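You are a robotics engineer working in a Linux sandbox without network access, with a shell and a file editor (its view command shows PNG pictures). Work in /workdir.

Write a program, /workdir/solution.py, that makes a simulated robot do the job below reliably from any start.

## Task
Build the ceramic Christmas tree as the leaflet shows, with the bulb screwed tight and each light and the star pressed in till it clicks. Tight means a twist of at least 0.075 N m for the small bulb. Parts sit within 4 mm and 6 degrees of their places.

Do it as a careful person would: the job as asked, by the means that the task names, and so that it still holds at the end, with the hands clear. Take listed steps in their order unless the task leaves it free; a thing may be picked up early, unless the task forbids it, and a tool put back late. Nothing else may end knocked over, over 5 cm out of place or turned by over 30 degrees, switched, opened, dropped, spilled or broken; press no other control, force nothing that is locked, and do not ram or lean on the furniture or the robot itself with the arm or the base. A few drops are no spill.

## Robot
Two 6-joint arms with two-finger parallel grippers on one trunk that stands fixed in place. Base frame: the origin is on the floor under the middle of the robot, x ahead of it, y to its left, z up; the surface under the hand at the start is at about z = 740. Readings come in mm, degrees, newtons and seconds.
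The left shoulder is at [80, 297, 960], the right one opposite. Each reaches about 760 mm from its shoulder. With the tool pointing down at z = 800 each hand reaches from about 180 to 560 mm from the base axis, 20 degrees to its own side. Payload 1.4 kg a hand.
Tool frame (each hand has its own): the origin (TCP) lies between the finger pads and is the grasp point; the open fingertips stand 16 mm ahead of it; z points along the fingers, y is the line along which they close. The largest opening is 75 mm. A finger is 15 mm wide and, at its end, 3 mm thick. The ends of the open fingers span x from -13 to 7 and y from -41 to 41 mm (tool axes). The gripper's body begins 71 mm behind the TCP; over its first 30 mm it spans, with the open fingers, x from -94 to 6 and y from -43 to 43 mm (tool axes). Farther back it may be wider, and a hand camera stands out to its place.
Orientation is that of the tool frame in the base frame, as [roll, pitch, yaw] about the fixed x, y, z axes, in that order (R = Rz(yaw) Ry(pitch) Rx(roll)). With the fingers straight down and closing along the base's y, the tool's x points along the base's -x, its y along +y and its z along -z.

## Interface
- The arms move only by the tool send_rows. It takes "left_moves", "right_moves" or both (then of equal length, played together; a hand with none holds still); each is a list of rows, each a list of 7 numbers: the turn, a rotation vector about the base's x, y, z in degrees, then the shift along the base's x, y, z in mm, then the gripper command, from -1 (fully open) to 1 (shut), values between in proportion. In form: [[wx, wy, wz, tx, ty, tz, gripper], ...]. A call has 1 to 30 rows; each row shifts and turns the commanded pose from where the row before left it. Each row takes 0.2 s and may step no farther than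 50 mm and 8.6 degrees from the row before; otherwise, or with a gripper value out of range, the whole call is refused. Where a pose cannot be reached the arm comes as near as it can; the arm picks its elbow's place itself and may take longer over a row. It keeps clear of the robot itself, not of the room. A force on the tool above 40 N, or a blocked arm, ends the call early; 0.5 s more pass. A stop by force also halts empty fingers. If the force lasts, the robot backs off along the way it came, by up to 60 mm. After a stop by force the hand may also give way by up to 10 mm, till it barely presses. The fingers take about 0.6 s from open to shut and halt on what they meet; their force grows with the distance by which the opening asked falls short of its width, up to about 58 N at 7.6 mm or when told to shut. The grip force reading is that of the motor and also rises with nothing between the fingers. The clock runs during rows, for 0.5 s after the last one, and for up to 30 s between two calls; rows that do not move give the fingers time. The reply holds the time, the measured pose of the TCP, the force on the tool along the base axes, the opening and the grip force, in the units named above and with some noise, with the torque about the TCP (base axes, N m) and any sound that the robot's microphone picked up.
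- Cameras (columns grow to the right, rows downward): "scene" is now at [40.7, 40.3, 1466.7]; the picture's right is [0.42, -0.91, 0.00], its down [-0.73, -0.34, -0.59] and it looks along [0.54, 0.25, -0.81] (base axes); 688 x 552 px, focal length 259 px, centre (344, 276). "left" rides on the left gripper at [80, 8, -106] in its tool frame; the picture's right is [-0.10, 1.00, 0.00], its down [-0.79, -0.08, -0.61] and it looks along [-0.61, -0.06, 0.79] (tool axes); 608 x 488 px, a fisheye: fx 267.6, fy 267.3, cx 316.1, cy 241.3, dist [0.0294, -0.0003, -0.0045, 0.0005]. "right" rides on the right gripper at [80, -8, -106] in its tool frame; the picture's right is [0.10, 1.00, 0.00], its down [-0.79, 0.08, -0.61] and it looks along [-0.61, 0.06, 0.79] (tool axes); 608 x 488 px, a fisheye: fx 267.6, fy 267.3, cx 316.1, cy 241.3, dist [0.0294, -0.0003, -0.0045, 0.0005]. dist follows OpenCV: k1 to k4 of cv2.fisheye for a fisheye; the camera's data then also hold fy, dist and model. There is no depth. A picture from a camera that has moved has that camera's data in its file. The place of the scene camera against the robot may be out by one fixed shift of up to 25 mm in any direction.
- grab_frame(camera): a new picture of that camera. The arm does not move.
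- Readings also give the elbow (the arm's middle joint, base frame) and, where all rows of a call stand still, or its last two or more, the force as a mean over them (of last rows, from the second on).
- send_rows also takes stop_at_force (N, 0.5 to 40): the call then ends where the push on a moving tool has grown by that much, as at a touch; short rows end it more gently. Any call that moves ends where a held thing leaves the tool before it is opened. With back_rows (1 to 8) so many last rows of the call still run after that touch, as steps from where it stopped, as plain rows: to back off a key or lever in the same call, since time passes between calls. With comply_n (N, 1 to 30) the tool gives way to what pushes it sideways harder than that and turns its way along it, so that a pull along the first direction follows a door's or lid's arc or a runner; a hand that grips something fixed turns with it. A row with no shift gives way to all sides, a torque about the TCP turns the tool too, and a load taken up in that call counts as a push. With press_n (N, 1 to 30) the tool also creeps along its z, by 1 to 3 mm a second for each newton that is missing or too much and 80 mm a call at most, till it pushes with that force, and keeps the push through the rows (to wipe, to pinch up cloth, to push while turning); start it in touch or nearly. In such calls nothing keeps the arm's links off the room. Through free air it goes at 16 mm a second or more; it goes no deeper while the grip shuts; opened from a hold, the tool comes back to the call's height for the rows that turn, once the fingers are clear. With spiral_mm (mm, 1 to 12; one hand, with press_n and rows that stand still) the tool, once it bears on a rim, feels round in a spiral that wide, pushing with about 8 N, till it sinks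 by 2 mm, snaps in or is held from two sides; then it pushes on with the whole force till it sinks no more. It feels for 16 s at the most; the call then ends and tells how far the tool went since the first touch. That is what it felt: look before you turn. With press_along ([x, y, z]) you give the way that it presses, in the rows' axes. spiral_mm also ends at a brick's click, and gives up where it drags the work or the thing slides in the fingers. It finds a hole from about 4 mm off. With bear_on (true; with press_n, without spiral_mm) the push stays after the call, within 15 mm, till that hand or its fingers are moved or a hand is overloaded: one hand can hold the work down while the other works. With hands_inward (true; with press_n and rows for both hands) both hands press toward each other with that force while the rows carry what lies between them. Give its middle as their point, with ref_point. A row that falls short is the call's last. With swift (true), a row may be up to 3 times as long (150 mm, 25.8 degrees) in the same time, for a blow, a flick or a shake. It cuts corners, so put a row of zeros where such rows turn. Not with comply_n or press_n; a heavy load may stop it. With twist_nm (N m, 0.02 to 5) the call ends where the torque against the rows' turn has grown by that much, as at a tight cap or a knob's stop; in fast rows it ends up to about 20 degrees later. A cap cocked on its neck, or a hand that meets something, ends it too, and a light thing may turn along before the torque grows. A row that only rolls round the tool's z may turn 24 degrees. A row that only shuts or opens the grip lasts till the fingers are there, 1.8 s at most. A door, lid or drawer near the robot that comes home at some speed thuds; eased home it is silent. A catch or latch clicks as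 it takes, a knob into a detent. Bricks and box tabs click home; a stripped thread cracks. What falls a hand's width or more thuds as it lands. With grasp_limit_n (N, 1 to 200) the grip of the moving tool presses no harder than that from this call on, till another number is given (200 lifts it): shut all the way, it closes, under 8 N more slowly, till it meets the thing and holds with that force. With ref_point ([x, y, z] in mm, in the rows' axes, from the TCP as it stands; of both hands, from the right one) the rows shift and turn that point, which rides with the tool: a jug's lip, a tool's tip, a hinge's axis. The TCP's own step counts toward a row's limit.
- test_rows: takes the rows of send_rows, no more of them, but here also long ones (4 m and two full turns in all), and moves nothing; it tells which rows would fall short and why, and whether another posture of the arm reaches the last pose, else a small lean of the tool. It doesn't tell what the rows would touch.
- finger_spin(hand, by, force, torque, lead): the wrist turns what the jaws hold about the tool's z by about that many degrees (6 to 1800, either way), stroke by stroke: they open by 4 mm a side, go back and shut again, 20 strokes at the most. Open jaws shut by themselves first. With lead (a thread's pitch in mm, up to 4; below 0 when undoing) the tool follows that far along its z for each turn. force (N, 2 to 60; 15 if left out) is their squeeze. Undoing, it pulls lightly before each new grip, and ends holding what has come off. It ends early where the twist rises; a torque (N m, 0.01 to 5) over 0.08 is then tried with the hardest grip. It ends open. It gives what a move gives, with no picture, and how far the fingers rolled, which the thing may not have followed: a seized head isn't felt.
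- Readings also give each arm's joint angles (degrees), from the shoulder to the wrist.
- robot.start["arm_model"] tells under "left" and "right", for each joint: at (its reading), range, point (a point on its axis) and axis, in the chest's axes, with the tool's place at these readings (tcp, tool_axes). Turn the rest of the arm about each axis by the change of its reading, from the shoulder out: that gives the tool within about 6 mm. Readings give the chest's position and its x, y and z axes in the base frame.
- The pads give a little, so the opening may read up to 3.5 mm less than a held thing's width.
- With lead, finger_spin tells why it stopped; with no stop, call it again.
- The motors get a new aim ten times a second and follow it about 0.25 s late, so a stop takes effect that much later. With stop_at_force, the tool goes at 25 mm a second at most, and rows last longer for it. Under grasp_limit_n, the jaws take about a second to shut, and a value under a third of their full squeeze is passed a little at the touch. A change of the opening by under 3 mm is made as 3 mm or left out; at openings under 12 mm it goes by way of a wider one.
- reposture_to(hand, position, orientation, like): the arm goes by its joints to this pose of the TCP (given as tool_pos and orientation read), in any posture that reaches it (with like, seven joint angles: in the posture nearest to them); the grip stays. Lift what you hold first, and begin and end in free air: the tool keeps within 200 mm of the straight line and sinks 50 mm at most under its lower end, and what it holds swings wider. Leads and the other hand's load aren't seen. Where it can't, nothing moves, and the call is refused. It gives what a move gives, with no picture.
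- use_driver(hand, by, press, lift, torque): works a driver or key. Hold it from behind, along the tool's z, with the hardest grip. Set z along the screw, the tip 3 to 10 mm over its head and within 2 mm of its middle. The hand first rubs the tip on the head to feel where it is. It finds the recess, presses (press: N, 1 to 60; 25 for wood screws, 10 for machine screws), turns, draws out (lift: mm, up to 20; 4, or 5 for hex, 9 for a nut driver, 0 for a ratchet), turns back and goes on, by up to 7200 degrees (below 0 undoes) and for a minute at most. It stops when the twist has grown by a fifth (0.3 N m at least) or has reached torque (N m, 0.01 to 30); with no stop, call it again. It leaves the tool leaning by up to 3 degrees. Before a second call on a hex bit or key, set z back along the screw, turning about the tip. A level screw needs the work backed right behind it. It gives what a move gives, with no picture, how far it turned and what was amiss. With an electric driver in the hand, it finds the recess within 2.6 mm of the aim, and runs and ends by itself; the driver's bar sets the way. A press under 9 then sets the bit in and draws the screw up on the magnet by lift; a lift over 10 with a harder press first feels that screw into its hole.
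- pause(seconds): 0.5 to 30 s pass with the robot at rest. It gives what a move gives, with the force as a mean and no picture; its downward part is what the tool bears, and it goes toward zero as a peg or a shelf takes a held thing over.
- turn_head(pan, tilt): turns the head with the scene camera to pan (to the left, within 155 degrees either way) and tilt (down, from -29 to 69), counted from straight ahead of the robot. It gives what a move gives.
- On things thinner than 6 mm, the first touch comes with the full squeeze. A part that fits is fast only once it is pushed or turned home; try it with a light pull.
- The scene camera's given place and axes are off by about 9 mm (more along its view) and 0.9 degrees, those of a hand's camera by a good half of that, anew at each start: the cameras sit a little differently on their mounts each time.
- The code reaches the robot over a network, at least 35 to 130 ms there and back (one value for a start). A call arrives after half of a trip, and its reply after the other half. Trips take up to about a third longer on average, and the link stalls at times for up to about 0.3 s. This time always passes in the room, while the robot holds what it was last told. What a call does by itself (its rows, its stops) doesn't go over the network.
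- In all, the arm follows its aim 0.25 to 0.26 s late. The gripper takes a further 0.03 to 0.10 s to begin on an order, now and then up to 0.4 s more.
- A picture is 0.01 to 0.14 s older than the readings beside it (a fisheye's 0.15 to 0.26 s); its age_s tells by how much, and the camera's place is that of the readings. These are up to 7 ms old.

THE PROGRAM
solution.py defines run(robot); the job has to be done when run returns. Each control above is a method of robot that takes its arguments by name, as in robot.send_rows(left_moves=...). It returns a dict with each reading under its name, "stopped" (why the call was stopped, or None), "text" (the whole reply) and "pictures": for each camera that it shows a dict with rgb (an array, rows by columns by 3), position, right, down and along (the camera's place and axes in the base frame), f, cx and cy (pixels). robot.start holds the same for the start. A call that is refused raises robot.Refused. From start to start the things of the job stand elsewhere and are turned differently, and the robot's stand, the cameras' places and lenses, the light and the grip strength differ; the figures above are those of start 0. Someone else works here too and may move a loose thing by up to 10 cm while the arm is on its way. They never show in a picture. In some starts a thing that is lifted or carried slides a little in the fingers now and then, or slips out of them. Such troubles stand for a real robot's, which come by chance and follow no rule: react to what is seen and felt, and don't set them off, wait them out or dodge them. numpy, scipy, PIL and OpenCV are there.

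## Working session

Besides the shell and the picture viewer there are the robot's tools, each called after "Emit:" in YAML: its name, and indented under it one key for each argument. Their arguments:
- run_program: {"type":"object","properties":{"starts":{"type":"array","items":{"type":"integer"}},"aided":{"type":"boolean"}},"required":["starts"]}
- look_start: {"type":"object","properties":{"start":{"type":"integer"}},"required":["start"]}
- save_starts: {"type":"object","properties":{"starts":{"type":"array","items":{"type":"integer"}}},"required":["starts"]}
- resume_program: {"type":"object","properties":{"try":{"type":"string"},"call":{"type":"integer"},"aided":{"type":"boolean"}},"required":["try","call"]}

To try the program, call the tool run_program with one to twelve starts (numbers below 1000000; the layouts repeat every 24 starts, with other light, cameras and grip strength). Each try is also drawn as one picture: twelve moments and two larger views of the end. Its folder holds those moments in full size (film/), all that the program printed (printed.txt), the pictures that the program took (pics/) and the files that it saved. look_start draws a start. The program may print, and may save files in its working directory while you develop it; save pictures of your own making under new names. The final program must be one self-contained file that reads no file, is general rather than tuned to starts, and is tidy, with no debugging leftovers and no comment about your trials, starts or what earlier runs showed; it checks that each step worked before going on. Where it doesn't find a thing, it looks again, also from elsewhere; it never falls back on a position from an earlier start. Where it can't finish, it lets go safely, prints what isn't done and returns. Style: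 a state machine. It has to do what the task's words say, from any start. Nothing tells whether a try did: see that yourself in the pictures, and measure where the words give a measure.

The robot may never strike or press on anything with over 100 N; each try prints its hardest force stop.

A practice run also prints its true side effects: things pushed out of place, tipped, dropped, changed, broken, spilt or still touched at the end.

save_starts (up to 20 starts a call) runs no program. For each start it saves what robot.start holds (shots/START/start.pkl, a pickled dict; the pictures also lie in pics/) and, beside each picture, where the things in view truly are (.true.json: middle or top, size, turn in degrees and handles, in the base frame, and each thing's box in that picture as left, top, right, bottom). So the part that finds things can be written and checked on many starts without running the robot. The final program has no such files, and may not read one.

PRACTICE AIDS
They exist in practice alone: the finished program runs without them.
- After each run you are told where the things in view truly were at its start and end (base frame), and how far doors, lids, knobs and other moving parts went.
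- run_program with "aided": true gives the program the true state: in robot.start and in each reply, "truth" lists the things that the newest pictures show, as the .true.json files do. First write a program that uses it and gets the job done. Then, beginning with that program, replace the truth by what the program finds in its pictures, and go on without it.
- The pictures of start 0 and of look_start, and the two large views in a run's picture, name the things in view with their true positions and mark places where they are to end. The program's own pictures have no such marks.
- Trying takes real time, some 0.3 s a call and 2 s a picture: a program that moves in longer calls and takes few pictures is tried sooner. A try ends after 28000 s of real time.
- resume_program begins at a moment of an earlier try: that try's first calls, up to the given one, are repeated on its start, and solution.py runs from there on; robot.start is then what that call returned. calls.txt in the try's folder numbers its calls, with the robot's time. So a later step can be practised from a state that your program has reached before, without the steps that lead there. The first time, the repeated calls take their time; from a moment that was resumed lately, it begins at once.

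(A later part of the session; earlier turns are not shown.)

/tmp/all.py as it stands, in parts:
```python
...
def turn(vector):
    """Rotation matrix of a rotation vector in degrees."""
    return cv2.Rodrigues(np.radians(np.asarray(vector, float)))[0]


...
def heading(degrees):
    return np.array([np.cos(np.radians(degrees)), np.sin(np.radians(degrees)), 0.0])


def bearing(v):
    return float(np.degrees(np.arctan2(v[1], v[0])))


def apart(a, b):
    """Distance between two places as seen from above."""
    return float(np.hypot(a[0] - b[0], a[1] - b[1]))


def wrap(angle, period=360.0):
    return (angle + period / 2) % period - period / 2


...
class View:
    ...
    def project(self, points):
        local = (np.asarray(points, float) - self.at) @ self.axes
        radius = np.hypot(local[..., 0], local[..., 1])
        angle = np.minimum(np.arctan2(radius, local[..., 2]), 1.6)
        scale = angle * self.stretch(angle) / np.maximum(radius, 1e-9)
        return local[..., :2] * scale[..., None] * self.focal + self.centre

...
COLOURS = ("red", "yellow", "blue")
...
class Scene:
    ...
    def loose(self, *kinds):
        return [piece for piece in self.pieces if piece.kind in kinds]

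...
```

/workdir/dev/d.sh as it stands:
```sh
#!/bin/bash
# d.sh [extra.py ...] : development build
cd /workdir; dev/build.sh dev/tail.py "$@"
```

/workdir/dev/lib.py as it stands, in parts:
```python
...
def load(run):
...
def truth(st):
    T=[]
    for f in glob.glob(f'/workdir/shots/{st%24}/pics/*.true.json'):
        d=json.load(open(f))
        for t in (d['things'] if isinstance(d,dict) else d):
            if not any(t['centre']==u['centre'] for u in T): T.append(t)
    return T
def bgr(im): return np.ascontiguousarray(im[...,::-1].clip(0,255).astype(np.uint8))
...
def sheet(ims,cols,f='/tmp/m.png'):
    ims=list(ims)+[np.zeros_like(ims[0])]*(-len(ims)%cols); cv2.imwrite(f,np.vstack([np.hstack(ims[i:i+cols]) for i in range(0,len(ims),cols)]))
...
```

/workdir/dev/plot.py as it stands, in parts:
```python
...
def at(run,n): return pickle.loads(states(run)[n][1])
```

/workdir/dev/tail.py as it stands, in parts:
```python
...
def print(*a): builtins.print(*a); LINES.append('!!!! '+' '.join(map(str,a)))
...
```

```bash
cd /workdir/dev; cat mock.py | head -150; cat resume.py
```

```text
# whole job against a kinematic mock: python3 mock.py LAYOUT... [flat|edge]
import lib,time,traceback
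from plot import *
SC=pickle.load(open('/workdir/dev/scenes.pkl','rb')); G=lib.__dict__; M={}
def send(s,arm,aims,still,**o):
    M['calls']+=1+len(aims)//30; M['rows']+=len(aims)+still
    o=s.other(arm); ob=o.body(o.q)
    for q in aims[::2]+aims[-1:]:
        d=between_arms(arm.body(q),ob)
        if d<M['arm'][0]: M['arm']=(round(d),M['state'],arm.name)
    if aims: arm.aim=np.array(aims[-1]); arm.q=arm.aim-arm.torques(arm.aim,arm.weight*UP)/STIFFNESS
Rig.send=send
def jaws(s,arm,gap,force=200):
    M['calls']+=1; arm.gap=gap if gap else M.pop('w',0); return arm.gap
Rig.jaws=jaws
def drive(s,arm,*a): M['calls']+=1; s.clicked=True
Rig.drive=drive; Rig.press=drive
def look(s,a): M['calls']+=1; return 1
Rig.look=look
Rig.call=lambda s,c,**k: dict(stopped='twist',text='')
Rig.pin=lambda s,a:None
_take=Hands.take
def take(s,t,g,**k): M['w']=4.5 if g.slide==-14 else t.width; return _take(s,t,g,**k)
Hands.take=take
_screw=Hands.screw
def screw(s,t): M['w']=21; return _screw(s,t)
Hands.screw=screw
_rake=Hands.rake
def rake(s,p,st): _rake(s,p,st); p.foot=p.foot+st.pull/2
Hands.rake=rake
Guide.offset=lambda s:s.near_mouth-s.rig.right.where(s.rig.right.held_at); Guide.depth=lambda s:5; Hands.check_hang=lambda s:None
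G['find_again']=lambda *a:True; G['sight']=lambda v,c,sh,o,*a:(o,1.0); G['open_sockets']=lambda v,m,r:[m]; G['take_stock']=lambda *a:None
def mock(n,mode=None):
    sc,L,R=copy.deepcopy(SC[n]); b=Builder.__new__(Builder); b.scene=sc; b.left,b.right=L,R; b.planner=Planner(sc,L,R)
    b.rig=Rig.__new__(Rig); b.rig.scene=sc; b.rig.left,b.rig.right=b.rig.arms=(L,R); b.rig.clicked=False; b.hands=Hands(b.rig,sc)
    for a in (L,R): a.lag={1:np.zeros(6),-1:np.zeros(6)}; a.force=np.zeros(3); a.aim=a.q.copy()
    b.site=b.station=None; b.parts=b.steps=b.surveys=b.trims=b.turns=b.stops=0; b.troubles=[]; b.ready=False
    M.update(calls=0,rows=0,arm=(999,)); state='choose'; t0=time.time()
    while state and len(b.troubles)<4:
        if state=='star' and mode:
            s=sc.loose('star')[0]; l=Piece.laid('star',np.array([330,100,0]) if mode=='flat' else on_board(sc.board,[30,-90,0]),37*n,TABLE if mode=='flat' else BOARD_TOP,mode=='edge'); s.foot,s.axes=l.foot,l.axes; mode=None
        M['state']=state; state=b.step(state)
    print(n,'%.0fs'%(time.time()-t0),state,M['calls'],M['rows'],M['arm'],flush=True)
if __name__=='__main__':
    for n in sys.argv[1:]:
        try: mock(int(n.split(':')[0]),(n.split(':')+[None])[1])
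        except Exception: traceback.print_exc()
# resume.py run call [stop-expression] : dev build that resumes at the last state boundary at or before call
import sys,glob,pickle,base64,subprocess
d=sorted(glob.glob(f'/workdir/runs/{sys.argv[1]}*'),key=len)[0]; S=pickle.load(open(d+'/log.pkl','rb'))['states']
n=max(k for k in S if k!='end' and k<=int(sys.argv[2]))
open('/tmp/res.py','w').write(f'RESUME=({n},{S[n][0]!r},{base64.b64encode(S[n][1])!r})\n'+(f'def STOP(b,state): return {sys.argv[3]}\n' if len(sys.argv)>3 else ''))
subprocess.run(['/workdir/dev/d.sh','/tmp/res.py']); print(d,n,S[n][0])
```

```bash
cd /workdir/runs/047_start203; ls; cat printed.txt | tail -20; ls film; tail -40 log.txt | cut -c1-220
```

```text
calls.txt
film
film.png
log.pkl
log.txt
pics
printed.txt
solution.py
stack: the large tier lies otherwise than was thought
The tree is built.
 914 end None real 4790 {'send_rows': (675, 3956), 'grab_frame': (227, 502), 'finger_spin': (6, 141), 'reposture_to': (6, 5)}
00_0s.png
01_38s.png
02_98s.png
03_154s.png
04_245s.png
05_414s.png
06_641s.png
07_882s.png
08_1091s.png
09_1277s.png
10_1573s.png
11_1824s.png
 860   lift r gap 10.5 F [ 0.5  1.3 -0.7]
 863   offset miss [  0.1   6.  -14. ] mouth [378.9 105.1 908.1]  w [-3.5  4.8  4.6] 0.86 | d [ 0.2  0.1 -0. ] 1.00 | b [ 0.  -0.  -1.4] 1.00 | b [ 0.1 -1.   1.5] 1.00
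 864   descend r at [369.2  97.  939.3] err [ 0.2 -0.9 -0.2] F [0.2 0.3 1.1]
 866   offset miss [ 1.1  0.1 -3.9] mouth [379.3 104.6 908. ]  w [ 0.5 -0.5 -0.1] 0.99 | d [0.1 0.  0. ] 1.00 | b [ 0.1 -0.1  0.3] 0.97 | b [ 0.1  0.8 -1. ] 1.00
 867   drive r [ 0.5  0.6 -9.9] 3 at [378.4 103.3 901.7] F [-0.7 -0.4  4.9] []
 868   depth 4.7 ['w [ 0.1 -0.1  0.7] 1.00']
 869    TEXT heard: snap
 869   drive r [  0.7   0.8 -13.9] 16 at [374.6  99.5 886.4] F [ 1.2  1.8 16.7] []
 870   drive r [  0.7   0.8 -13.9] 0 at [378.9 104.5 896.8] F [-1.3 -1.8  1.8] []
 871   jaws r 26 -> 25.5 (0 N) F [-0.7 -1.8  0.9]
 873   drive l [0. 0. 0.] 0 at [417.3 131.9 957.1] F [-0.5 -0.9 -0.2] [([410.0, 142.0, 926.0], -49.0, 0, [885.0, 968.0])]
 874   jaws l 53.6 -> 53.4 (0 N) F [ 0.4 -0.9  0.2]
 875 == choose t 1758.2 real 4666
 875 == star t 1758.2 real 4666
 876   jaws l 75 -> 75.0 (0 N) F [-0.6  0.2 -0.1]
 880   again small tier True [416.  131.9 960.1] d [ 0.4 -3.3  1. ] yaw 40.1 -0.2 [([409.0, 142.0, 926.0], -49.0, 0, [885.0, 967.0])]
 881   jaws l 75 -> 75.0 (0 N) F [-1.  -0.3 -0.8]
 883  take star [468.  -83.7 783.9] right 88 55 40
 884   jaws r 50 -> 49.5 (0 N) F [-0.1  1.1 -1.3]
 886   again star True [476.7 -82.6 785.3] d [8.7 1.1 1.4] yaw 88.4 0.0 []
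 887   jaws r 40 -> 39.6 (0 N) F [-0.5  0.5 -0.1]
 888   descend r at [476.5 -90.7 791.1] err [ 0.7 -0.1 -0.5] F [-0.2  0.6  1.2]
 889   jaws r 0 -> 7.5 (59 N) F [-0.8 -0.5  0.4]
 890   lift r gap 7.5 F [-0.4 -0.2 -0.2]
 891   jaws l 75 -> 75.0 (0 N) F [0.7 0.1 0.1]
 896   offset miss [ -6.8   2.1 -16.7] mouth [414.6 134.5 965.2]  y [8.7 1.1 1.4] 0.91 | d [ 0.3  0.5 -0.4] 0.80 | d [-1.7  2.2  0.5] 0.78 | d [-0.2 -0.2  0. ] 0.80 | y [ 0.1 -0.3 -0.5] 0.83 | y [-2.1 -0.7 -3.1] 0.00 | y
 897   descend r at [ 403.5  124.7 1014.2] err [ 0.2 -0.3 -1.2] F [0.  0.6 0.4]
 899   offset miss [ 1.   0.7 -1.4] mouth [414.6 134.8 965.9]  d [0.  0.3 0.7] 0.73 | d [-0.1  0.1 -0.3] 0.78 | y [-0.  -0.1 -0.3] 0.85 | y [-0.1  1.  -2.3] 1.00
 900   descend r at [ 403.   125.3 1016.8] err [ 0.9 -0.3  1.4] F [-0.1 -0.3  0.1]
 902   offset miss [ 0.7  0.3 -7.5] mouth [414.5 134.8 965.6]  d [-0.1 -0.1 -0.3] 0.77 | d [ 0.  -0.   0.1] 0.82 | y [0.  0.1 0.4] 0.83 | y [ 0.1 -0.9  2.3] 1.00
 903   drive r [  0.1   0.5 -13.5] 3 at [407.8 127.1 957. ] F [1.4 0.6 2.7] []
 904   depth 9.5 ['d [0.6 0.2 2.3] 0.79']
 905    TEXT heard: snap
 905   drive r [  0.3   0.7 -17.5] 16 at [406.3 125.2 947.7] F [ 0.5  1.  16.4] []
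 906   drive r [  0.3   0.7 -17.5] 0 at [410.  129.3 955.9] F [0.4 0.7 1.6] []
 907   jaws r 31.5 -> 31.5 (0 N) F [0.5 1.2 0.3]
 908 == inspect t 1808.6 real 4777
 911   jaws l 75 -> 75.0 (0 N) F [-0.5  1.5  0.4]
!!!! The tree is built.
 914 end None real 4790 {'send_rows': (675, 3956), 'grab_frame': (227, 502), 'finger_spin': (6, 141), 'reposture_to': (6, 5)}
```

```bash
cd /workdir/dev; cat > t.py <<'E'
from plot import *
for n in range(200,212):
    b,V,S=load('047_start%d'%n)
    T={}
    for e in V.entries[-12:]:
        for t in e['truth']:
            T[t['name']+str(np.round(np.array(t['centre'])/8)) if 'light' in t['name'] else t['name']]=t
    print(n,'station %.0f'%b.station,[(k[:6],t['centre'],t['yaw'],t['tilt']) for k,t in T.items() if 'light' not in k and ('tier' in k or 'star' in k or 'base' in k)])
    for col in COLOURS:
        base=[t for k,t in T.items() if 'base' in k]
        if not base: continue
        c=np.array(base[0]['centre'])
        L=[t for t in V.entries[-1]['truth'] if col in t['name']]
        print('    ',col,[round(wrap(bearing(np.array(t['centre'])-c)-b.station)) for t in L],[t['tilt'] for t in L], [t['foot_top_z'][0] for t in L])
E
python3 t.py 2>&1 | cut -c1-260
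```

```text
200 station -142 [('tree b', [476.0, 176.0, 763.0], 82.0, 0), ('large ', [475.0, 176.0, 811.0], -21.0, 0), ('middle', [477.0, 171.0, 866.0], -69.0, 0), ('small ', [474.0, 177.0, 926.0], -142.0, 0)]
     red [60, -59, 120, -179, 0, -119] [0, 0, 0, 0, 0, 0] [788.0, 788.0, 788.0, 788.0, 788.0, 788.0]
     yellow [145, -1, -71, -142, 72] [0, 0, 0, 0, 0] [846.0, 846.0, 846.0, 846.0, 846.0]
     blue [] [] []
201 station -144 [('tree b', [468.0, 119.0, 763.0], 78.0, 0), ('large ', [467.0, 120.0, 811.0], -23.0, 0), ('middle', [470.0, 114.0, 866.0], -70.0, 0), ('small ', [675.0, 534.0, 781.0], 17.0, 0)]
     red [-119, 60, 0, -59, 121] [0, 0, 0, 0, 0] [788.0, 788.0, 788.0, 788.0, 788.0]
     yellow [-142, -71, -43, 73, 147] [0, 1, 90, 0, 0] [846.0, 846.0, 45.0, 847.0, 846.0]
     blue [44, 50] [90, 90] [758.0, 758.0]
202 station -124 [('tree b', [397.0, 201.0, 763.0], 1.0, 0), ('large ', [396.0, 202.0, 811.0], -3.0, 0), ('middle', [399.0, 197.0, 866.0], -51.0, 0), ('small ', [395.0, 201.0, 926.0], -123.0, 0)]
     red [61, -59, 122, 0, -177, -118] [0, 0, 0, 0, 0, 0] [788.0, 788.0, 788.0, 788.0, 788.0, 788.0]
     yellow [-71, 146, -142, -1, 72] [0, 0, 0, 0, 0] [846.0, 846.0, 846.0, 846.0, 846.0]
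     blue [] [] []
203 station -140 [('tree b', [412.0, 139.0, 763.0], -169.0, 0), ('large ', [411.0, 140.0, 811.0], -19.0, 0), ('middle', [412.0, 135.0, 866.0], -67.0, 0), ('small ', [410.0, 141.0, 926.0], -50.0, 0)]
     red [0, -60, 60, 121, -118, -178] [0, 0, 0, 0, 0, 0] [788.0, 788.0, 788.0, 788.0, 788.0, 788.0]
     yellow [-2, -72, -141, 72, 147] [0, 0, 0, 0, 0] [846.0, 846.0, 846.0, 846.0, 846.0]
     blue [] [] []
204 station -129 [('tree b', [472.0, 184.0, 763.0], 159.0, 0), ('large ', [472.0, 185.0, 811.0], -11.0, 0), ('middle', [474.0, 179.0, 866.0], -58.0, 0), ('small ', [470.0, 184.0, 926.0], 49.0, 0)]
     red [-63, 58, 179, -2, 119, -122] [0, 0, 0, 0, 0, 0] [788.0, 788.0, 788.0, 788.0, 788.0, 788.0]
     yellow [-144, 144, -73, -2, 71] [0, 0, 0, 0, 0] [846.0, 846.0, 846.0, 846.0, 846.0]
     blue [-91] [0] [898.0]
205 station -127 [('tree b', [446.0, 217.0, 763.0], -101.0, 0), ('large ', [445.0, 217.0, 811.0], 173.0, 0), ('middle', [450.0, 220.0, 866.0], 17.0, 0), ('small ', [444.0, 219.0, 926.0], 143.0, 0)]
     red [-60, 120, 60, -1, -119, -179] [0, 0, 0, 0, 0, 0] [788.0, 788.0, 788.0, 788.0, 788.0, 788.0]
     yellow [-72, 146, -142, -2, 71] [0, 0, 0, 0, 0] [846.0, 846.0, 846.0, 846.0, 846.0]
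     blue [] [] []
206 station -126 [('tree b', [439.0, 229.0, 763.0], 13.0, 0), ('large ', [438.0, 230.0, 811.0], -4.0, 0), ('middle', [441.0, 224.0, 866.0], -53.0, 0), ('small ', [438.0, 230.0, 926.0], -36.0, 0)]
     red [1, 62, -177, -118, 123, -59] [0, 0, 0, 0, 0, 0] [788.0, 788.0, 788.0, 788.0, 788.0, 788.0]
     yellow [-71, -143, 146, 72, -1] [0, 0, 0, 0, 0] [846.0, 846.0, 846.0, 846.0, 846.0]
     blue [] [] []
207 station -132 [('tree b', [495.0, 164.0, 763.0], -99.0, 0), ('large ', [493.0, 164.0, 811.0], -12.0, 0), ('middle', [494.0, 170.0, 866.0], 85.0, 0), ('small ', [658.0, 647.0, 781.0], 81.0, 0)]
     red [-119, 120, -60, -1, -179, 59] [0, 0, 0, 0, 0, 0] [788.0, 788.0, 788.0, 788.0, 788.0, 788.0]
     yellow [-71, -143, 144, -1, 89] [0, 0, 0, 0, 90] [846.0, 846.0, 846.0, 846.0, 739.0]
     blue [] [] []
208 station -127 [('tree b', [444.0, 217.0, 763.0], -91.0, 0), ('large ', [443.0, 218.0, 811.0], 54.0, 0), ('middle', [442.0, 225.0, 866.0], 89.0, 0), ('small ', [442.0, 220.0, 926.0], -37.0, 0)]
     red [-178, -59, 61, 0, -119, 122] [0, 0, 0, 0, 0, 0] [788.0, 788.0, 788.0, 788.0, 788.0, 788.0]
     yellow [147, 72, -72, -142, -1] [0, 0, 0, 0, 0] [846.0, 846.0, 846.0, 846.0, 846.0]
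     blue [] [] []
209 station -124 [('tree b', [439.0, 230.0, 763.0], -94.0, 0), ('large ', [438.0, 231.0, 811.0], -5.0, 0), ('middle', [432.0, 226.0, 866.0], -126.0, 0), ('small ', [435.0, 230.0, 926.0], 54.0, 0)]
     red [-179, 120, -1, -120, -61, 59] [0, 0, 0, 0, 0, 0] [788.0, 788.0, 788.0, 788.0, 788.0, 788.0]
     yellow [69, -73, 145, -4, -142] [0, 0, 0, 0, 0] [846.0, 846.0, 846.0, 846.0, 846.0]
     blue [] [] []
210 station -142 [('tree b', [459.0, 146.0, 763.0], -176.0, 0), ('large ', [458.0, 147.0, 811.0], -23.0, 0), ('middle', [453.0, 145.0, 866.0], -143.0, 0), ('small ', [458.0, 149.0, 926.0], -53.0, 0)]
     red [-1, -180, -61, 120, -120] [0, 0, 0, 0, 0] [788.0, 788.0, 788.0, 788.0, 788.0]
     yellow [71, -73, -143, -3, 146] [0, 0, 0, 0, 0] [846.0, 846.0, 846.0, 846.0, 846.0]
     blue [91] [0] [898.0]
211 station -143 [('tree b', [465.0, 131.0, 763.0], 163.0, 0), ('large ', [464.0, 132.0, 811.0], -144.0, 0), ('middle', [465.0, 126.0, 866.0], -71.0, 0), ('small ', [463.0, 131.0, 926.0], -55.0, 0)]
     red [59, 119, -2, -120, -61, -180] [0, 0, 0, 0, 0, 0] [788.0, 788.0, 788.0, 788.0, 788.0, 788.0]
     yellow [-1, 71, -142, -71, 145] [0, 0, 0, 0, 0] [846.0, 846.0, 846.0, 846.0, 846.0]
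     blue [] [] []
```

```bash
cd /workdir/dev; cat > t.py <<'E'
from plot import *
for n in (208,209,203,210):
    b,V,S=load('047_start%d'%n)
    last=None; R=turn([0,0,b.station]); print(n,'station',round(b.station))
    out=[]
    for e in V.entries:
        T={t['name'][:5]:t for t in e['truth'] if 'light' not in t['name']}
        if 'tree ' not in T: continue
        base=np.array(T['tree ']['centre']); row=[]
        for k,off in (('large',0),('middl',0),('small',0)):
            if k in T and apart(T[k]['centre'],base)<15:
                c=np.array(T[k]['centre'])
                if k=='middl': c=c-OFF*heading(T[k]['yaw']) if (OFF:=6.7) else c
                row.append('%s(%.1f %.1f)'%(k[0],*((c-base)@R)[:2]))
        s=' '.join(row)
        if s!=last and row: out.append('%d%s %s'%(e['n'],e['state'][:3],s))
        last=s
    print(' | '.join(out[::3]+out[-3:]))
E
python3 t.py 2>&1 | cut -c1-2600
```

```text
208 station -127
130set s(1.4 -0.2) | 139set s(1.4 -0.2) | 220pre l(-0.2 -1.4) s(0.0 0.0) | 530pre l(-0.2 -1.4) m(0.6 -2.5) s(0.0 0.0) | 618pre l(-0.2 -1.4) m(-0.7 -3.1) s(0.0 0.0) | 766lig l(0.6 -0.8) m(1.0 -1.8) s(0.0 0.0) | 840pre l(-0.2 -1.4) m(0.3 -2.5) s(0.0 0.0) | 781lig l(0.6 -0.8) m(0.2 -2.4) s(0.0 0.0) | 808lig l(-0.2 -1.4) m(0.2 -2.4) s(0.0 0.0) | 840pre l(-0.2 -1.4) m(0.3 -2.5) s(0.0 0.0)
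209 station -124
190set s(-1.9 -6.1) | 197set s(0.8 0.6) | 277pre l(0.3 -2.2) s(0.0 0.0) | 405lig l(-0.3 -1.4) s(0.0 0.0) | 598sta l(-0.5 -2.8) m(-0.5 -2.0) s(0.0 0.0) | 625lig l(-0.5 -2.8) m(0.6 -2.7) s(0.0 0.0) | 651pre l(-0.5 -2.8) m(0.5 -3.1) s(0.0 0.0) | 698pre l(0.3 -2.2) m(1.2 -3.2) s(0.0 0.0) | 790pre l(-0.3 -1.4) m(-0.8 -3.2) s(0.0 0.0) | 950lig l(-0.3 -1.4) m(-0.3 -4.0) s(0.0 0.0) | 950lig l(-0.3 -1.4) m(-0.3 -4.0) s(0.0 0.0) | 992lig l(-0.3 -1.4) m(-0.8 -3.2) s(0.0 0.0) | 1055ins l(-0.3 -1.4) m(0.6 -3.3) s(0.0 0.0)
203 station -140
110set s(-0.9 -5.8) | 191sta l(-0.4 -3.6) s(0.0 0.0) | 475sta l(-0.5 -2.2) m(-0.5 -2.2) s(0.0 0.0) | 532pre l(-0.5 -2.2) m(0.2 -3.4) s(0.0 0.0) | 619pre l(-0.5 -2.2) m(-0.2 -4.3) s(0.0 0.0) | 692sta l(-0.5 -2.2) m(-0.7 -3.5) s(0.0 0.0) | 761pre l(0.1 -1.4) m(-0.1 -2.7) s(0.0 0.0) | 863lig l(0.1 -1.4) m(0.6 -3.3) s(0.0 0.0) | 863lig l(0.1 -1.4) m(0.6 -3.3) s(0.0 0.0) | 881sta l(0.1 -1.4) m(-0.2 -2.7) s(0.0 0.0) | 905sta l(0.1 -1.4) m(0.6 -3.3) s(0.0 0.0)
210 station -142
109set s(6.3 -9.9) | 118set s(0.6 0.8) | 124set s(0.8 -0.6) | 206pre l(0.2 -1.4) s(0.0 0.0) | 381lig l(0.2 -1.4) s(0.0 0.0) | 517pre l(-0.4 -2.2) m(1.3 -2.4) s(0.0 0.0) | 582pre l(1.0 -2.0) m(1.3 -3.0) s(0.0 0.0) | 742pre l(1.0 -2.0) m(-0.5 -3.4) s(0.0 0.0) | 913lig l(0.8 -0.6) m(-1.3 -2.8) s(0.0 0.0) | 879lig l(0.8 -0.6) m(-0.7 -2.0) s(0.0 0.0) | 913lig l(0.8 -0.6) m(-1.3 -2.8) s(0.0 0.0) | 928lig l(0.2 -1.4) m(-1.3 -2.8) s(0.0 0.0)
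```

```bash
cd /workdir/runs; for n in 206 210 211; do echo == $n; grep -n -B9 -A3 "star is not where" 047_start$n/log.txt | cut -c1-170; done; echo; grep -n "again bulb\|again large.*d \[[-0-9 .]*[0-9][0-9]\." 047_start20[2347]/log.txt | cut -c1-220
```

```text
== 206
749- 948   jaws l 53.6 -> 53.6 (0 N) F [-0.3 -1.  -0.3]
750- 949 == choose t 1815.3 real 4808
751- 949 == star t 1815.3 real 4808
752- 950   jaws l 75 -> 75.0 (0 N) F [-0.1  1.  -0.9]
753- 952   again small tier True [442.1 225.  959.7] d [ 2.  -4.5  1. ] yaw 54.7 0.4 [([436.0, 231.0, 926.0], -34.0, 0, [885.0, 967.0])]
754- 953   jaws l 75 -> 75.0 (0 N) F [-0.5  0.5 -1.2]
755- 955  take star [513.2  19.3 783.9] right 88 55 40
756- 956   jaws r 50 -> 49.6 (0 N) F [ 1.6  0.6 -1. ]
757- 958   again star False [513.2  19.3 783.9] d [0. 0. 0.] yaw 88.1 0.0 []
758:!!!! star: the star is not where it was
759- 958 == recover t None real 4824
760- 959   jaws r 75 -> 74.7 (0 N) F [1.3 0.4 0.4]
761- 961   jaws l 75 -> 75.0 (0 N) F [-0.5 -0.4  0.3]
== 210
779- 997   jaws r 50 -> 49.5 (0 N) F [-1.6  1.4 -1.1]
780-1000   again star True [500.7  24.1 756.9] d [ 28.5  97.3 -27. ] yaw -91.7 -181.9 []
781-!!!! star: the star lies otherwise than was thought
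782-1000 == choose t None real 4834
783-1000 == star t None real 4834
784-1001   jaws l 75 -> 74.9 (0 N) F [ 0.   0.3 -0.4]
785-1003   again small tier True [462.8 145.  957.9] d [0.2 0.7 0.3] yaw -52.7 -0.0 [([457.0, 150.0, 926.0], -53.0, 0, [885.0, 967.0])]
786-1003  take star [500.7  24.1 756.9] right 88 35 24.0
787-1005   again star False [500.7  24.1 756.9] d [0. 0. 0.] yaw -91.7 0.0 []
788:!!!! star: the star is not where it was
789-1005 == recover t None real 4850
790-1006   jaws r 75 -> 74.6 (0 N) F [-1.9 -1.8  0.6]
791-1008   jaws l 75 -> 74.9 (0 N) F [-0.1  0.3 -0.3]
== 211
728- 935   jaws l 53.6 -> 54.0 (0 N) F [ 0.8 -0.1 -0.3]
729- 936 == choose t 1767.5 real 4492
730- 936 == star t 1767.5 real 4492
731- 937   jaws l 75 -> 74.8 (0 N) F [ 1.5 -1.   0.1]
732- 939   again small tier True [471.6 133.9 959.2] d [-1.4 -5.9  0.6] yaw -53.8 -1.3 [([464.0, 134.0, 926.0], -54.0, 0, [885.0, 967.0])]
733- 940   jaws l 75 -> 74.8 (0 N) F [-1.   0.2 -0.9]
734- 942  take star [523.7 -72.3 783.9] right 91 55 40
735- 943   jaws r 50 -> 50.4 (0 N) F [0.2 0.4 0.2]
736- 945   again star False [523.7 -72.3 783.9] d [0. 0. 0.] yaw 90.5 0.0 []
737:!!!! star: the star is not where it was
738- 945 == recover t None real 4509
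739- 946   jaws r 75 -> 75.2 (0 N) F [0.1 0.2 0.2]
740- 948   jaws l 75 -> 74.8 (0 N) F [ 0.4  0.7 -0.8]

047_start202/log.txt:19:  85   again bulb True [269.3 120.2 751. ] d [-17.2  38.8   0. ] yaw -159.2 -12.0 [([273.0, 125.0, 751.0], -167.0, 94, [738.0, 764.0])]
047_start202/log.txt:24:  87   again bulb True [269.9 123.6 751. ] d [0.6 3.4 0. ] yaw -149.0 10.2 [([273.0, 125.0, 751.0], -167.0, 94, [738.0, 764.0])]
047_start202/log.txt:33: 100   again bulb True [353.2 -10.2 769.4] d [1.1 3.3 0. ] yaw -62.2 -16.6 [([358.0, -6.0, 770.0], 17.0, 94, [754.0, 786.0])]
047_start202/log.txt:39: 105   again bulb True [355.3 -10.5 769.4] d [ 2.1 -0.3  0. ] yaw -62.1 0.1 [([358.0, -6.0, 770.0], 17.0, 94, [754.0, 786.0])]
047_start203/log.txt:18:  84   again bulb True [ 529.9 -189.2  751. ] d [-2.9  1.5  0. ] yaw 151.7 0.8 [([532.0, -179.0, 751.0], -141.0, 94, [736.0, 765.0])]
047_start203/log.txt:28: 100   again bulb True [ 355.9 -109.8  769.4] d [ 0.5 -1.4  0. ] yaw -57.1 -0.1 [([357.0, -100.0, 770.0], 10.0, 94, [755.0, 784.0])]
047_start203/log.txt:101: 179   again large tier True [519.4 431.1 806.7] d [29.1 83.2  0.1] yaw -30.0 -0.9 [([510.0, 440.0, 776.0], -29.0, 0, [740.0, 812.0])]
047_start204/log.txt:51: 119   again bulb True [ 350.8 -282.3  751. ] d [-49.9 -74.8   0. ] yaw 35.3 -16.2 [([345.0, -290.0, 751.0], 124.0, 94, [737.0, 765.0])]
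047_start204/log.txt:57: 124   again bulb True [ 349.9 -283.8  751. ] d [-0.9 -1.5  0. ] yaw 35.8 0.5 [([345.0, -290.0, 751.0], 124.0, 94, [737.0, 765.0])]
047_start207/log.txt:151: 272   again bulb True [ 347.4 -210.1  751. ] d [0.9 3.1 0. ] yaw 26.0 -15.5 [([355.0, -217.0, 751.0], 104.0, 94, [736.0, 765.0])]
047_start207/log.txt:156: 274   again bulb True [ 347.  -212.6  751. ] d [-0.4 -2.5  0. ] yaw 43.5 17.5 [([355.0, -217.0, 751.0], 104.0, 94, [736.0, 765.0])]
047_start207/log.txt:161: 276   again bulb True [ 343.7 -215.6  751. ] d [-3.3 -3.   0. ] yaw 38.7 -4.8 [([355.0, -217.0, 751.0], 104.0, 94, [736.0, 765.0])]
047_start207/log.txt:171: 291   again bulb True [ 396.  -286.9  751. ] d [5.9 0.2 0. ] yaw -90.3 -2.5 [([408.0, -290.0, 751.0], -4.0, 94, [733.0, 768.0])]
```

```bash
cd /workdir/runs; awk '$1>=238 && $1<=275' 047_start211/log.txt | cut -c1-200; echo; head -40 047_start201/log.txt | cut -c1-200
```

```text
 238   drive l [0. 0. 0.] 1 at [472.6 134.8 843.3] F [-1.1  0.7 -4.5] [([465.0, 132.0, 812.0], 142.0, 0, [775.0, 849.0])]
 239   drive l [0. 0. 0.] 3 at [472.4 135.1 841.8] F [-2.5 -0.5 -1. ] [([465.0, 132.0, 811.0], 142.0, 0, [775.0, 848.0])]
 240   drive l [0. 0. 0.] 0 at [472.5 134.7 842.3] F [-0.8  0.5 -3.2] [([465.0, 132.0, 811.0], 142.0, 0, [775.0, 848.0])]
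 240   stand [472.8 134.1 775. ] high -1.9
 241   jaws l 75 -> 75.2 (0 N) F [-0.4  0.3 -0.3]
 242 == choose t 578.5 real 802
 242 == present t 578.5 real 802
 242  take large tier [472.8 134.1 845. ] left -67 25 75
 244   again large tier True [472.  133.1 843.3] d [-0.8 -1.  -1.7] yaw -37.8 -0.3 [([465.0, 132.0, 811.0], 142.0, 0, [775.0, 847.0])]
 245   descend l at [470.4 137.  852.3] err [ 0.7  0.6 -0.5] F [ 0.1 -0.1  0.7]
 246   jaws l 0 -> 49.6 (50 N) F [0.5 1.1 4.7]
 248   drive l [0. 0. 0.] 9 at [471.6 134.3 842.2] F [ 1.3 -0.9  4.1] [([466.0, 132.0, 811.0], 157.0, 0, [775.0, 847.0])]
 249   drive l [0. 0. 0.] 20 at [469.6 135.9 839.7] F [ 1.2 -0.7 18.1] [([466.0, 132.0, 811.0], 157.0, 0, [775.0, 847.0])]
 250 == light t None real 824
 250  take red light [597.3 -59.9 745.9] right -98 -35 28.7
 251   jaws r 50 -> 49.6 (0 N) F [-1.4  0.3 -0.6]
 253   again red light True [597.3 -57.9 745.9] d [0.  2.1 0. ] yaw -97.8 0.4 [([588.0, -62.0, 746.0], -98.0, 90, [740.0, 752.0])]
 254   jaws r 28.7 -> 28.4 (0 N) F [ 1.8 -0.2  0. ]
 255   descend r at [596.1 -67.  756.7] err [ 0.3 -2.1  9.6] F [-2.  -3.7 16.5]
 257   jaws r 0 -> 0.0 (39 N) F [0.1 0.  0.2]
 257 == recover t 602.1 real 854
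 258   jaws r 30 -> 30.0 (0 N) F [ 0.   0.  -0.2]
 260   drive l [0. 0. 0.] 0 at [472.6 134.3 842.9] F [-1.3 -0.5  1. ] [([466.0, 132.0, 811.0], 157.0, 0, [775.0, 847.0])]
 261   jaws l 75 -> 74.4 (0 N) F [-1.1  1.2 -0.5]
 264   reset r [ 0.1 -0.2  0.2  0.3  0.4 -0.6]
 266   reset l [ 0.  -0.2  0.1  0.5  0.5  0.6]
 266 == survey t 620.8 real 873

   0 == calibrate t 0.0 real 0
   1   jaws l 75 -> 74.9 (0 N) F [-0.4  0.3 -0.6]
   3   jaws r 75 -> 74.9 (0 N) F [ 0.1 -0.5  0.1]
  70 == choose t 143.7 real 279
  70 == plan t 143.7 real 279
  70 == clear t 143.7 real 285
  70  take blue light [351.  152.3 745.9] left 7 25 28.7
  72   again blue light True [349.5 152.7 745.9] d [-1.5  0.4  0. ] yaw -173.4 -0.2 []
  73   jaws l 28.7 -> 29.1 (0 N) F [ 0.5 -0.3  0.1]
  74   descend l at [347.3 152.4 757.2] err [-3.3  0.1 -0.3] F [-1.4 -0.1  3.4]
  75   jaws l 0 -> 10.4 (60 N) F [-1.7  1.4  6.5]
  76   lift l gap 10.4 F [-1.1 -0.3 -0.9]
  78   descend l at [ 397.3 -151.8  776.6] err [ 0.  -0.3  1.2] F [ 0.2 -0.8  1.6]
  79   jaws l 28.7 -> 28.3 (0 N) F [-1.1  0.7  0.6]
  80 == shift t 187.9 real 334
  80  take base [490. 101. 785.] left -25 20 75
  81   jaws l 75 -> 74.9 (0 N) F [-2.4  1.9  0.9]
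  83   again base True [490.6 101.9 785. ] d [0.6 1.  0. ] yaw 0.0 0.0 [([494.0, 106.0, 763.0], 90.0, 0, [740.0, 787.0])]
  84   descend l at [487.5 103.4 794.4] err [-1.4 -1.5 -1.1] F [-1.2  1.5  0.8]
  85   jaws l 0 -> 53.3 (60 N) F [-3.1  0.   0.9]
  86   lift l gap 53.3 F [ 0.6 -0.5 -8.7]
  88   descend l at [450.7 114.6 810.2] err [ 2.2 -0.3  2.3] F [ 0.6 -0.5 -8.1]
  89   descend l at [450.7 114.6 792.2] err [1.5 0.  0.5] F [-0.4  0.3 -7.9]
  90   drive l [0. 0. 0.] 1 at [456.4 113.  782.9] F [-0.1  0.6 -0.5] [([461.0, 116.0, 764.0], 89.0, 0, [740.0, 787.0])]
  91   drive l [0. 0. 0.] 3 at [455.9 113.2 782.3] F [-0.7  0.5  3.5] [([461.0, 116.0, 763.0], 89.0, 0, [740.0, 787.0])]
  92   drive l [0. 0. 0.] 0 at [456.7 112.9 782.6] F [-4.2  1.1  2.2] [([461.0, 116.0, 763.0], 89.0, 0, [740.0, 787.0])]
  92   stand [454. 113. 740.] high -0.1
  93   jaws l 75 -> 74.9 (0 N) F [0.4 0.6 0.1]
  94 == clear t 210.8 real 368
  94 == choose t 210.8 real 369
  94 == set_bulb t 210.8 real 369
  94 == tighten t 210.8 real 369
  96   jaws l 50 -> 49.9 (0 N) F [-1.   0.3 -0.7]
  97   again base True [456.4 112.5 785. ] d [ 2.4 -0.4  0. ] yaw -0.5 0.0 [([461.0, 116.0, 763.0], 89.0, 0, [740.0, 787.0])]
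  98   descend l at [456.4 112.5 814. ] err [-0.4  0.3 -0.2] F [-1.3 -0.8  1.4]
  99   jaws l 0 -> 0.0 (11 N) F [-2.   0.8 -0.5]
  99   screw FAILED 
!!!! tighten: the bulb does not stand in its socket
  99 == recover t 220.3 real 379
 100   jaws r 75 -> 74.9 (0 N) F [-0.2  0.5  0. ]
```

```bash
cd /workdir/runs; for n in 206 210 211; do echo == $n; grep -A60 "star is not where" 047_start$n/log.txt | grep "take\|again\|!!!\|jaws r 0" | cut -c1-150; done; cd ../dev; cat > t.py <<'E'
from plot import *
ims=[]
for n,k in ((206,958),(210,1000),(210,1005),(211,945),(211,253),(201,0)):
    b,V,S=load('047_start%d'%n)
    if k:
        c=[e['n'] for e in V.entries if e['n']<=k+1][-1]; v=V.at(c); ims.append(bgr(v.rgb)[::-1,::-1])
    else:
        vs=[v for v in V[:40] if v.arm.name=='right' and v.n<71]; v=min(vs,key=lambda v:np.linalg.norm(v.at-[665,-305,751])); print(v.n,v.at,v.project([665,-305,751]));im=bgr(v.rgb); cv2.circle(im,tuple(v.project([665,-305,751]).astype(int)),30,(255,0,255)); ims.append(im[::-1,::-1])
sheet(ims,3)
E
python3 t.py
```

```text
== 206
!!!! star: the star is not where it was
 991   again small tier True [441.4 224.2 959.1] d [-0.6 -0.8 -0.6] yaw 54.6 -0.1 [([436.0, 231.0, 926.0], -34.0, 0, [885.0, 967.0])]
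 994  take star [532.5  31.6 783.9] right 89 55 40
 996   again star True [532.1  31.8 784.1] d [-0.4  0.1  0.2] yaw 88.7 0.0 []
 999   jaws r 0 -> 7.4 (59 N) F [-0.1 -1.7  0.9]
!!!! The tree is built.
== 210
!!!! star: the star is not where it was
1038   again small tier True [463.9 144.  958. ] d [ 1.1 -0.9  0.1] yaw -52.8 -0.1 [([457.0, 150.0, 926.0], -53.0, 0, [885.0, 967.0])]
1041  take star [495.  -66.3 783.9] right 87 55 40
1043   again star True [493.4 -66.6 783.4] d [-1.6 -0.3 -0.5] yaw 86.8 0.0 []
1046   jaws r 0 -> 7.6 (51 N) F [-3.2 -0.3  0. ]
!!!! The tree is built.
== 211
!!!! star: the star is not where it was
 978   again small tier True [471.4 133.7 958.7] d [-0.2 -0.2 -0.6] yaw -54.1 -0.3 [([464.0, 134.0, 926.0], -54.0, 0, [885.0, 967.0])]
 981  take star [542.4 -57.3 783.9] right 92 55 40
 984   again star True [541.9 -57.2 784.1] d [-0.5  0.1  0.2] yaw 92.0 0.0 []
 987   jaws r 0 -> 7.6 (51 N) F [ 0.3 -0.2 -0.5]
!!!! The tree is built.
31 [ 413.65 -377.54  905.59] [48.51 98.71]
```

View /tmp/m.png

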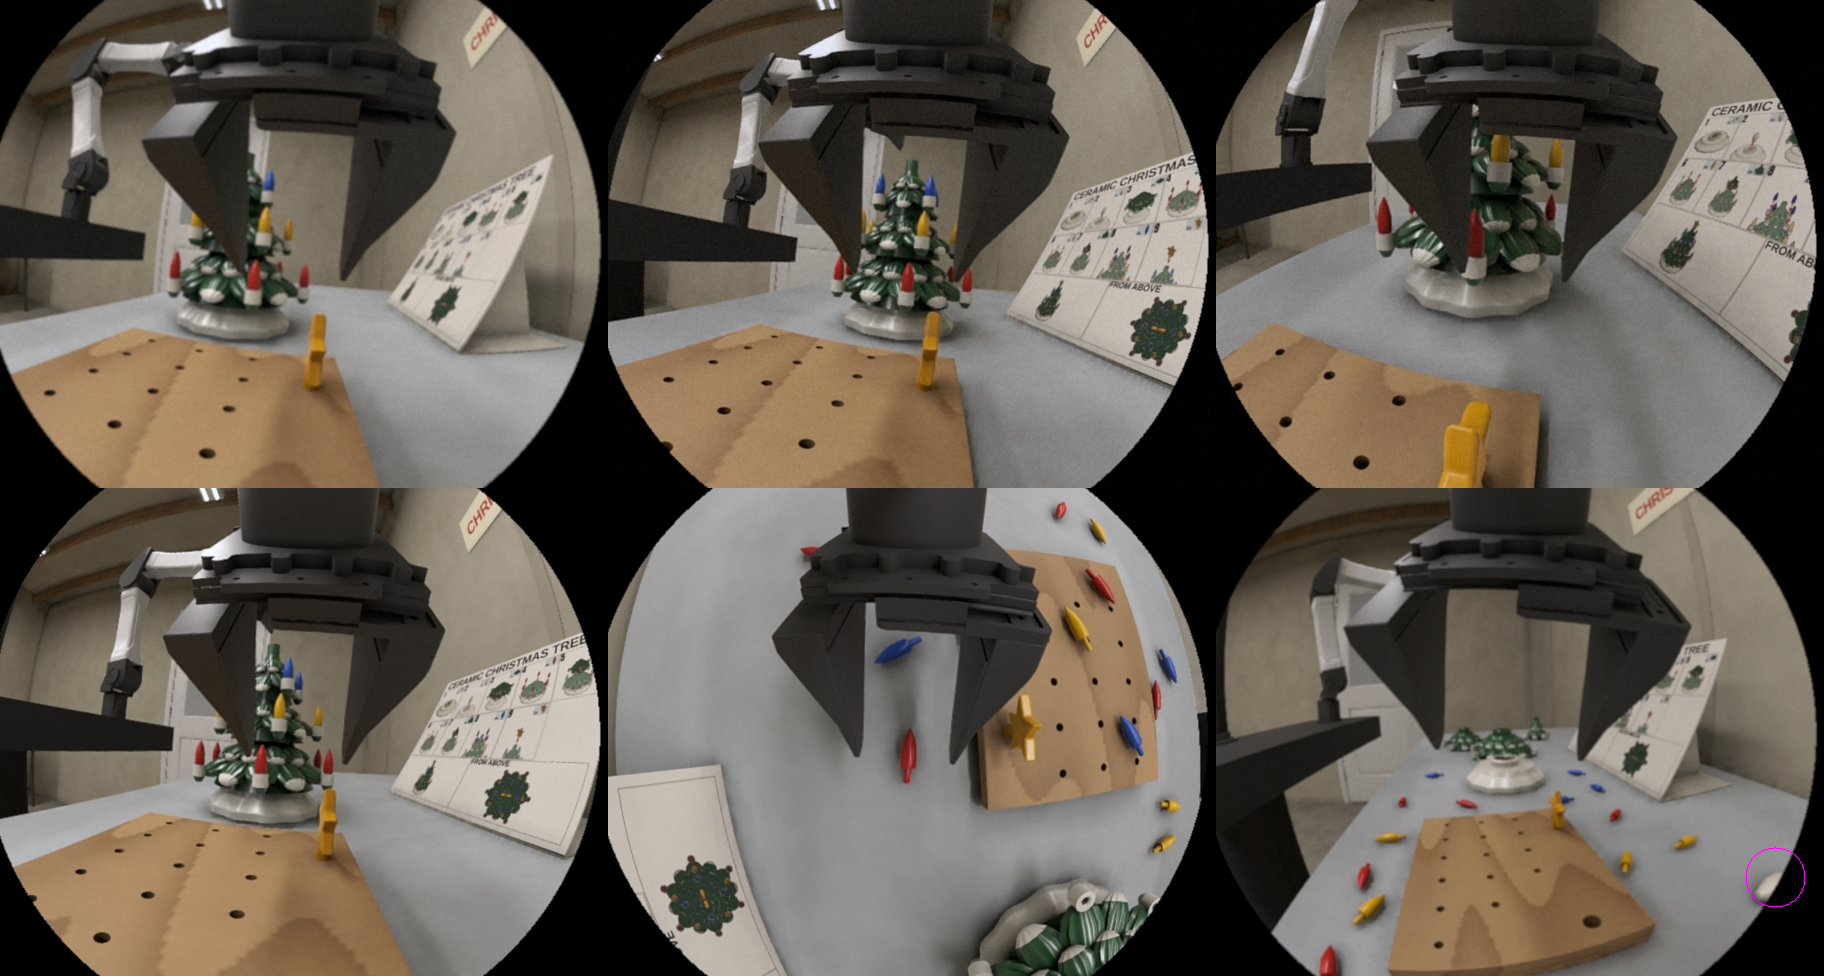

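```bash
cd /workdir/dev; cat > t.py <<'E'
from plot import *
for n in (211,206,210,200,203):
    b,V,S=load('047_start%d'%n)
    last=None; out=[]
    for e in V.entries:
        T=[t for t in e['truth'] if 'board' in t['name'] or 'star' in t['name']]
        for t in T[:1]:
            s='%s %s %s'%(t['name'][:5],t['centre'],t['yaw'])
            if s!=last: out.append('%d %s'%(e['n'],s))
            last=s
    print(n,out[:12])
    last=None
    for k in sorted(k for k in S if k!='end'):
        sc=pickle.loads(S[k][1]).scene
        if sc.board is not None and (last is None or np.abs(last-sc.board).max()>.01): print('   ',k,S[k][0],np.array(sc.board),[p.foot for p in sc.loose('star')]); last=np.array(sc.board)
print(set(t['name'] for t in truth(211)))
E
python3 t.py 2>&1 | cut -c1-600; cat src/40_calibrate.py
```

```text
211 ['969 star [534.0, -58.0, 776.0] -88.0']
    71 clear [402.76 -38.13   0.5 ] [array([523.74, -72.73, 746.9 ])]
    288 present [403.92 -37.11   0.12] [array([523.75, -72.32, 746.9 ])]
    975 star [420.43 -25.53   2.09] [array([542.44, -57.27, 746.9 ])]
206 []
    70 clear [393.65  56.43  -1.11] [array([513.19,  19.27, 746.9 ])]
    988 star [413.37  69.53  -0.35] [array([532.54,  31.63, 746.9 ])]
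210 []
    71 clear [349.37 -42.81   0.14] [array([472.12, -73.19, 746.9 ])]
    1035 star [377.1  -24.56  -3.62] [array([494.97, -66.34, 746.9 ])]
200 []
    70 clear [402.36   5.25  -0.43] [array([522.35, -30.37, 746.9 ])]
    139 clear [400.86   7.07  -0.43] [array([523.77, -29.43, 746.9 ])]
    377 present [404.81   7.69  -0.63] [array([525.21, -28.4 , 746.9 ])]
    498 present [404.02   8.52  -0.64] [array([524.07, -27.46, 746.9 ])]
    729 stack [407.5   15.82  -0.49] [array([527.61, -20.54, 746.9 ])]
    1170 recover [422.66  28.3   -2.5 ] [array([542.22, -12.58, 746.9 ])]
    1200 recover [422.69  28.71  -2.66] [array([541.14, -13.18, 746.9 ])]
    1228 recover [422.82  29.65  -2.51] [array([540.96, -13.29, 746.9 ])]
    1258 recover [423.29  27.01  -2.69] [array([540.62, -13.42, 746.9 ])]
    1288 recover [423.2   28.66  -2.77] [array([542.49, -11.03, 746.9 ])]
203 []
    70 clear [346.31 -48.21  -0.83] [array([467.98, -83.68, 746.9 ])]
{'yellow peg light', 'middle tree tier', 'small bulb', 'tree base', 'large tree tier', 'red peg light', 'small tree tier'}


# ---------------------------------------------------------------- calibration

FINGERTIPS = np.array([[5.5, -39.0, 16.0], [5.5, 39.0, 16.0]])


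def wooden(rgb):
    red, green, blue = np.moveaxis(rgb, -1, 0)
    return (red > 1.4 * blue) & (red < 3.6 * blue) & (red > 1.08 * green) & (red < 1.7 * green)


def rough_board(view):
    """Middle of the largest stretch of wood on the table, or None."""
    rgb, points = view.plan(np.array([500.0, -20.0, BOARD_TOP]), 340, 4)
    _, labels, stats, _ = cv2.connectedComponentsWithStats(wooden(rgb).astype(np.uint8))
    areas = stats[1:, cv2.CC_STAT_AREA] * 16
    return points[labels == 1 + areas.argmax()].mean(0) if areas.max(initial=0) > 12000 else None


def dark_holes(view, middle, reach):
    """Middles of the small dark holes in wood, level with the board's top."""
    rgb, points = view.plan(np.r_[middle[:2], BOARD_TOP], reach, 1.0)
    ring = np.array([cv2.filter2D(rgb, -1, disc(8.0, 1.0, 5.0, k)) for k in range(6)]) + 1
    red = ring[..., 0]
    wood = wooden(ring).all(0) & (red.min(0) > 0.72 * red.max(0))
    score = 1 - cv2.filter2D(rgb[..., 0], -1, disc(2.8, 1.0)) / red.mean(0)
    return peaks(np.where(cv2.dilate(wood.astype(np.uint8), np.ones((3, 3))) > 0, score, 0), points, 0.22, 11)


def match_board(holes):
    """Which of the board's holes these are: their places, their numbers and the board. Or None."""
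    best, flat = None, holes[:, :2] @ [1, 1j]
    grid = BOARD_HOLES[:, :2] @ [1, 1j]
    for a in flat:
        for b in flat:
            scale = (b - a) / (grid[2] - grid[0])
            if not 0.82 < abs(scale) < 1.2 or abs(np.angle(scale, deg=True)) > 60:
                continue
            for origin in grid[[0, 1, 6, 7, 11]]:
                local = (flat - a) / scale + origin
                for limit in (11, 7, 3):
                    distance = np.abs(local[:, None] - grid)
                    number, near = distance.argmin(1), distance.min(1) < limit
                    if near.sum() < 10:
                        break
                    terms = np.c_[flat.real, flat.imag, np.ones(len(flat))]
                    local = terms @ np.linalg.lstsq(terms[near], grid[number[near]], rcond=None)[0]
                else:
                    if best is None or near.sum() > best[0].sum():
                        best = near, number
    if best is None:
        return None
    near, number = best
    seen, known = flat[near], grid[number[near]]
    angle = np.angle(np.sum((seen - seen.mean()) * np.conj(known - known.mean())))
    origin = seen.mean() - known.mean() * np.exp(1j * angle)
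    return holes[near], number[near], np.array([origin.real, origin.imag, np.degrees(angle)])


def fingertips(views):
    """Pixels of the two open fingers' ends: what stays dark in all the views. Or None."""
    top, left = 160, 200
    bright = np.sort([view.rgb.max(2)[top:300, left:440] for view in views], 0)[-2]
    bright = cv2.resize(bright, None, fx=4, fy=4, interpolation=cv2.INTER_CUBIC)
    dark = bright < (np.percentile(bright, 5) + np.median(bright)) / 2
    _, labels, stats, _ = cv2.connectedComponentsWithStats(dark.astype(np.uint8))
    tips = []
    for label in 1 + np.argsort(-stats[1:, cv2.CC_STAT_AREA])[:2]:
        rows, columns = np.nonzero(labels[:stats[label, cv2.CC_STAT_TOP] + 8] == label)
        tips.append([(columns.mean() - 1.5) / 4 + left, (rows.mean() - 1.5) / 4 + top])
    tips = np.array(sorted(tips))
    return tips if len(tips) == 2 and 115 < tips[1, 0] - tips[0, 0] < 175 else None


def viewpoints(arm, target, count):
    """Motor angles, as unlike each other as may be, from which the camera sees the target."""
    random, found = np.random.default_rng(0), []
    for _ in range(250):
        yaw = bearing(target - arm.foot) + random.uniform(-85, 85)
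        rotation = attitude(yaw, random.uniform(-15, 50), random.uniform(-25, 25))
        camera = target - unit(rotation @ [-0.22, 0, 1]) * random.uniform(200, 300)
        position = camera - rotation @ arm.mount()[0]
        if min(position[2], camera[2]) > 885 and position[0] < 540:
            q = arm.solve(position, rotation, spare=3)
            if q is not None and q[3] > -50:
                found.append(q)
    chosen = found[:1]
    while len(chosen) < min(count, len(found)):
        chosen.append(max(found, key=lambda q: min(np.linalg.norm((q - c) * [2, 1, 1, 1, 1, 0.5]) for c in chosen)))
    return sorted(chosen, key=lambda q: q[0])


class Calibration:
    """Fits the arms, their cameras and the board to all the holes, lights and fingertips that pictures show."""

    def __init__(self, arms, views, middle):
        self.arms, self.board, self.marks, self.sightings, self.tips = arms, None, np.zeros((0, 3)), [], []
        for view in views:
            match = match_board(dark_holes(view, middle[view.arm], 190))
            if match is not None:
                self.sightings.append((view, view.project(match[0]), match[1]))
                self.board = match[2]
        if any(sum(view.arm is arm for view, _, _ in self.sightings) < 3 for arm in arms):
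            raise Trouble("the board's holes are not seen well enough")
        self.adjust(views)
        self.use_holes(views, 4)
        for arm in arms:
            own = [view for view in views if view.arm is arm]
            self.tips += [(own[0], pixels) for pixels in [fingertips(own)] if pixels is not None]
        if self.use_holes(views, 4) > 1.5 or len(self.sightings) < 0.6 * len(views):
            raise Trouble("the pictures of the board disagree")

    def use_holes(self, views, within, more=()):
        """Fit anew to the holes that lie near their expected places. Returns the mean error in pixels."""
        self.sightings = list(more)
        for view in views:
            holes = dark_holes(view, on_board(self.board, BOARD_MIDDLE), 135)
            distance = cdist(holes, on_board(self.board, BOARD_HOLES))
            near = distance.min(1) < within
            if near.sum() > 4:
                self.sightings.append((view, view.project(holes[near]), distance.argmin(1)[near]))
        return self.adjust(views)

    def use_lights(self, views, groups):
        """Fit anew with the lights that several pictures show, which carries the fit over the whole table."""
        groups = [[light for light in group if light.part > 0.9 and abs(wrap(light.yaw - group[0].yaw)) < 30]
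                  for group in groups if group[0].lying]
        groups = [group for group in groups if len(group) > 2]
        self.marks = np.array([group[0].middle for group in groups]).reshape(-1, 3)
        more = []
        for view in views:
            seen = {len(BOARD_HOLES) + k: light.middle
                    for k, group in enumerate(groups) for light in group if light.view is view}
            more += [(view, view.project(list(seen.values())), list(seen))] if seen else []
        self.use_holes(views, 13, more)

    def adjust(self, views):
        def residual(x):
            calibrations = dict(zip(self.arms, x[:34].reshape(2, 17)))
            points = np.vstack([on_board(x[34:37], BOARD_HOLES), np.c_[x[37:].reshape(-1, 2), self.marks[:, 2]]])
            parts = [c / SPREAD for c in calibrations.values()]
            for view, pixels, numbers in self.sightings:
                view.place(calibrations[view.arm])
                parts.append((view.project(points[numbers]) - pixels).ravel())
            for view, pixels in self.tips:
                view.place(calibrations[view.arm])
                parts.append(2 * (view.project(view.tool_at + FINGERTIPS @ view.tool_axes.T) - pixels).ravel())
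            return np.concatenate(parts)

        x = np.concatenate([*[arm.calibration for arm in self.arms], self.board, self.marks[:, :2].ravel()])
        step = np.r_[SPREAD / 100, SPREAD / 100, np.full(len(x) - 34, 0.05)]
        for tolerance in (100, 20, 5, 2, 1.5, 1.5):
            r = residual(x)
            jac = np.array([residual(x + e) - r for e in np.diag(step)]).T
            weight = np.r_[np.ones(34), 1 / (1 + (r[34:] / tolerance) ** 2)]
            x = x - step * np.linalg.solve((jac.T * weight) @ jac, (jac.T * weight) @ r)
        self.board = x[34:37]
        for arm, calibration in zip(self.arms, x[:34].reshape(2, 17)):
            arm.calibration = calibration
        errors = residual(x)[34:]
        for view in views:
            view.place()
        return np.abs(errors).mean()
```

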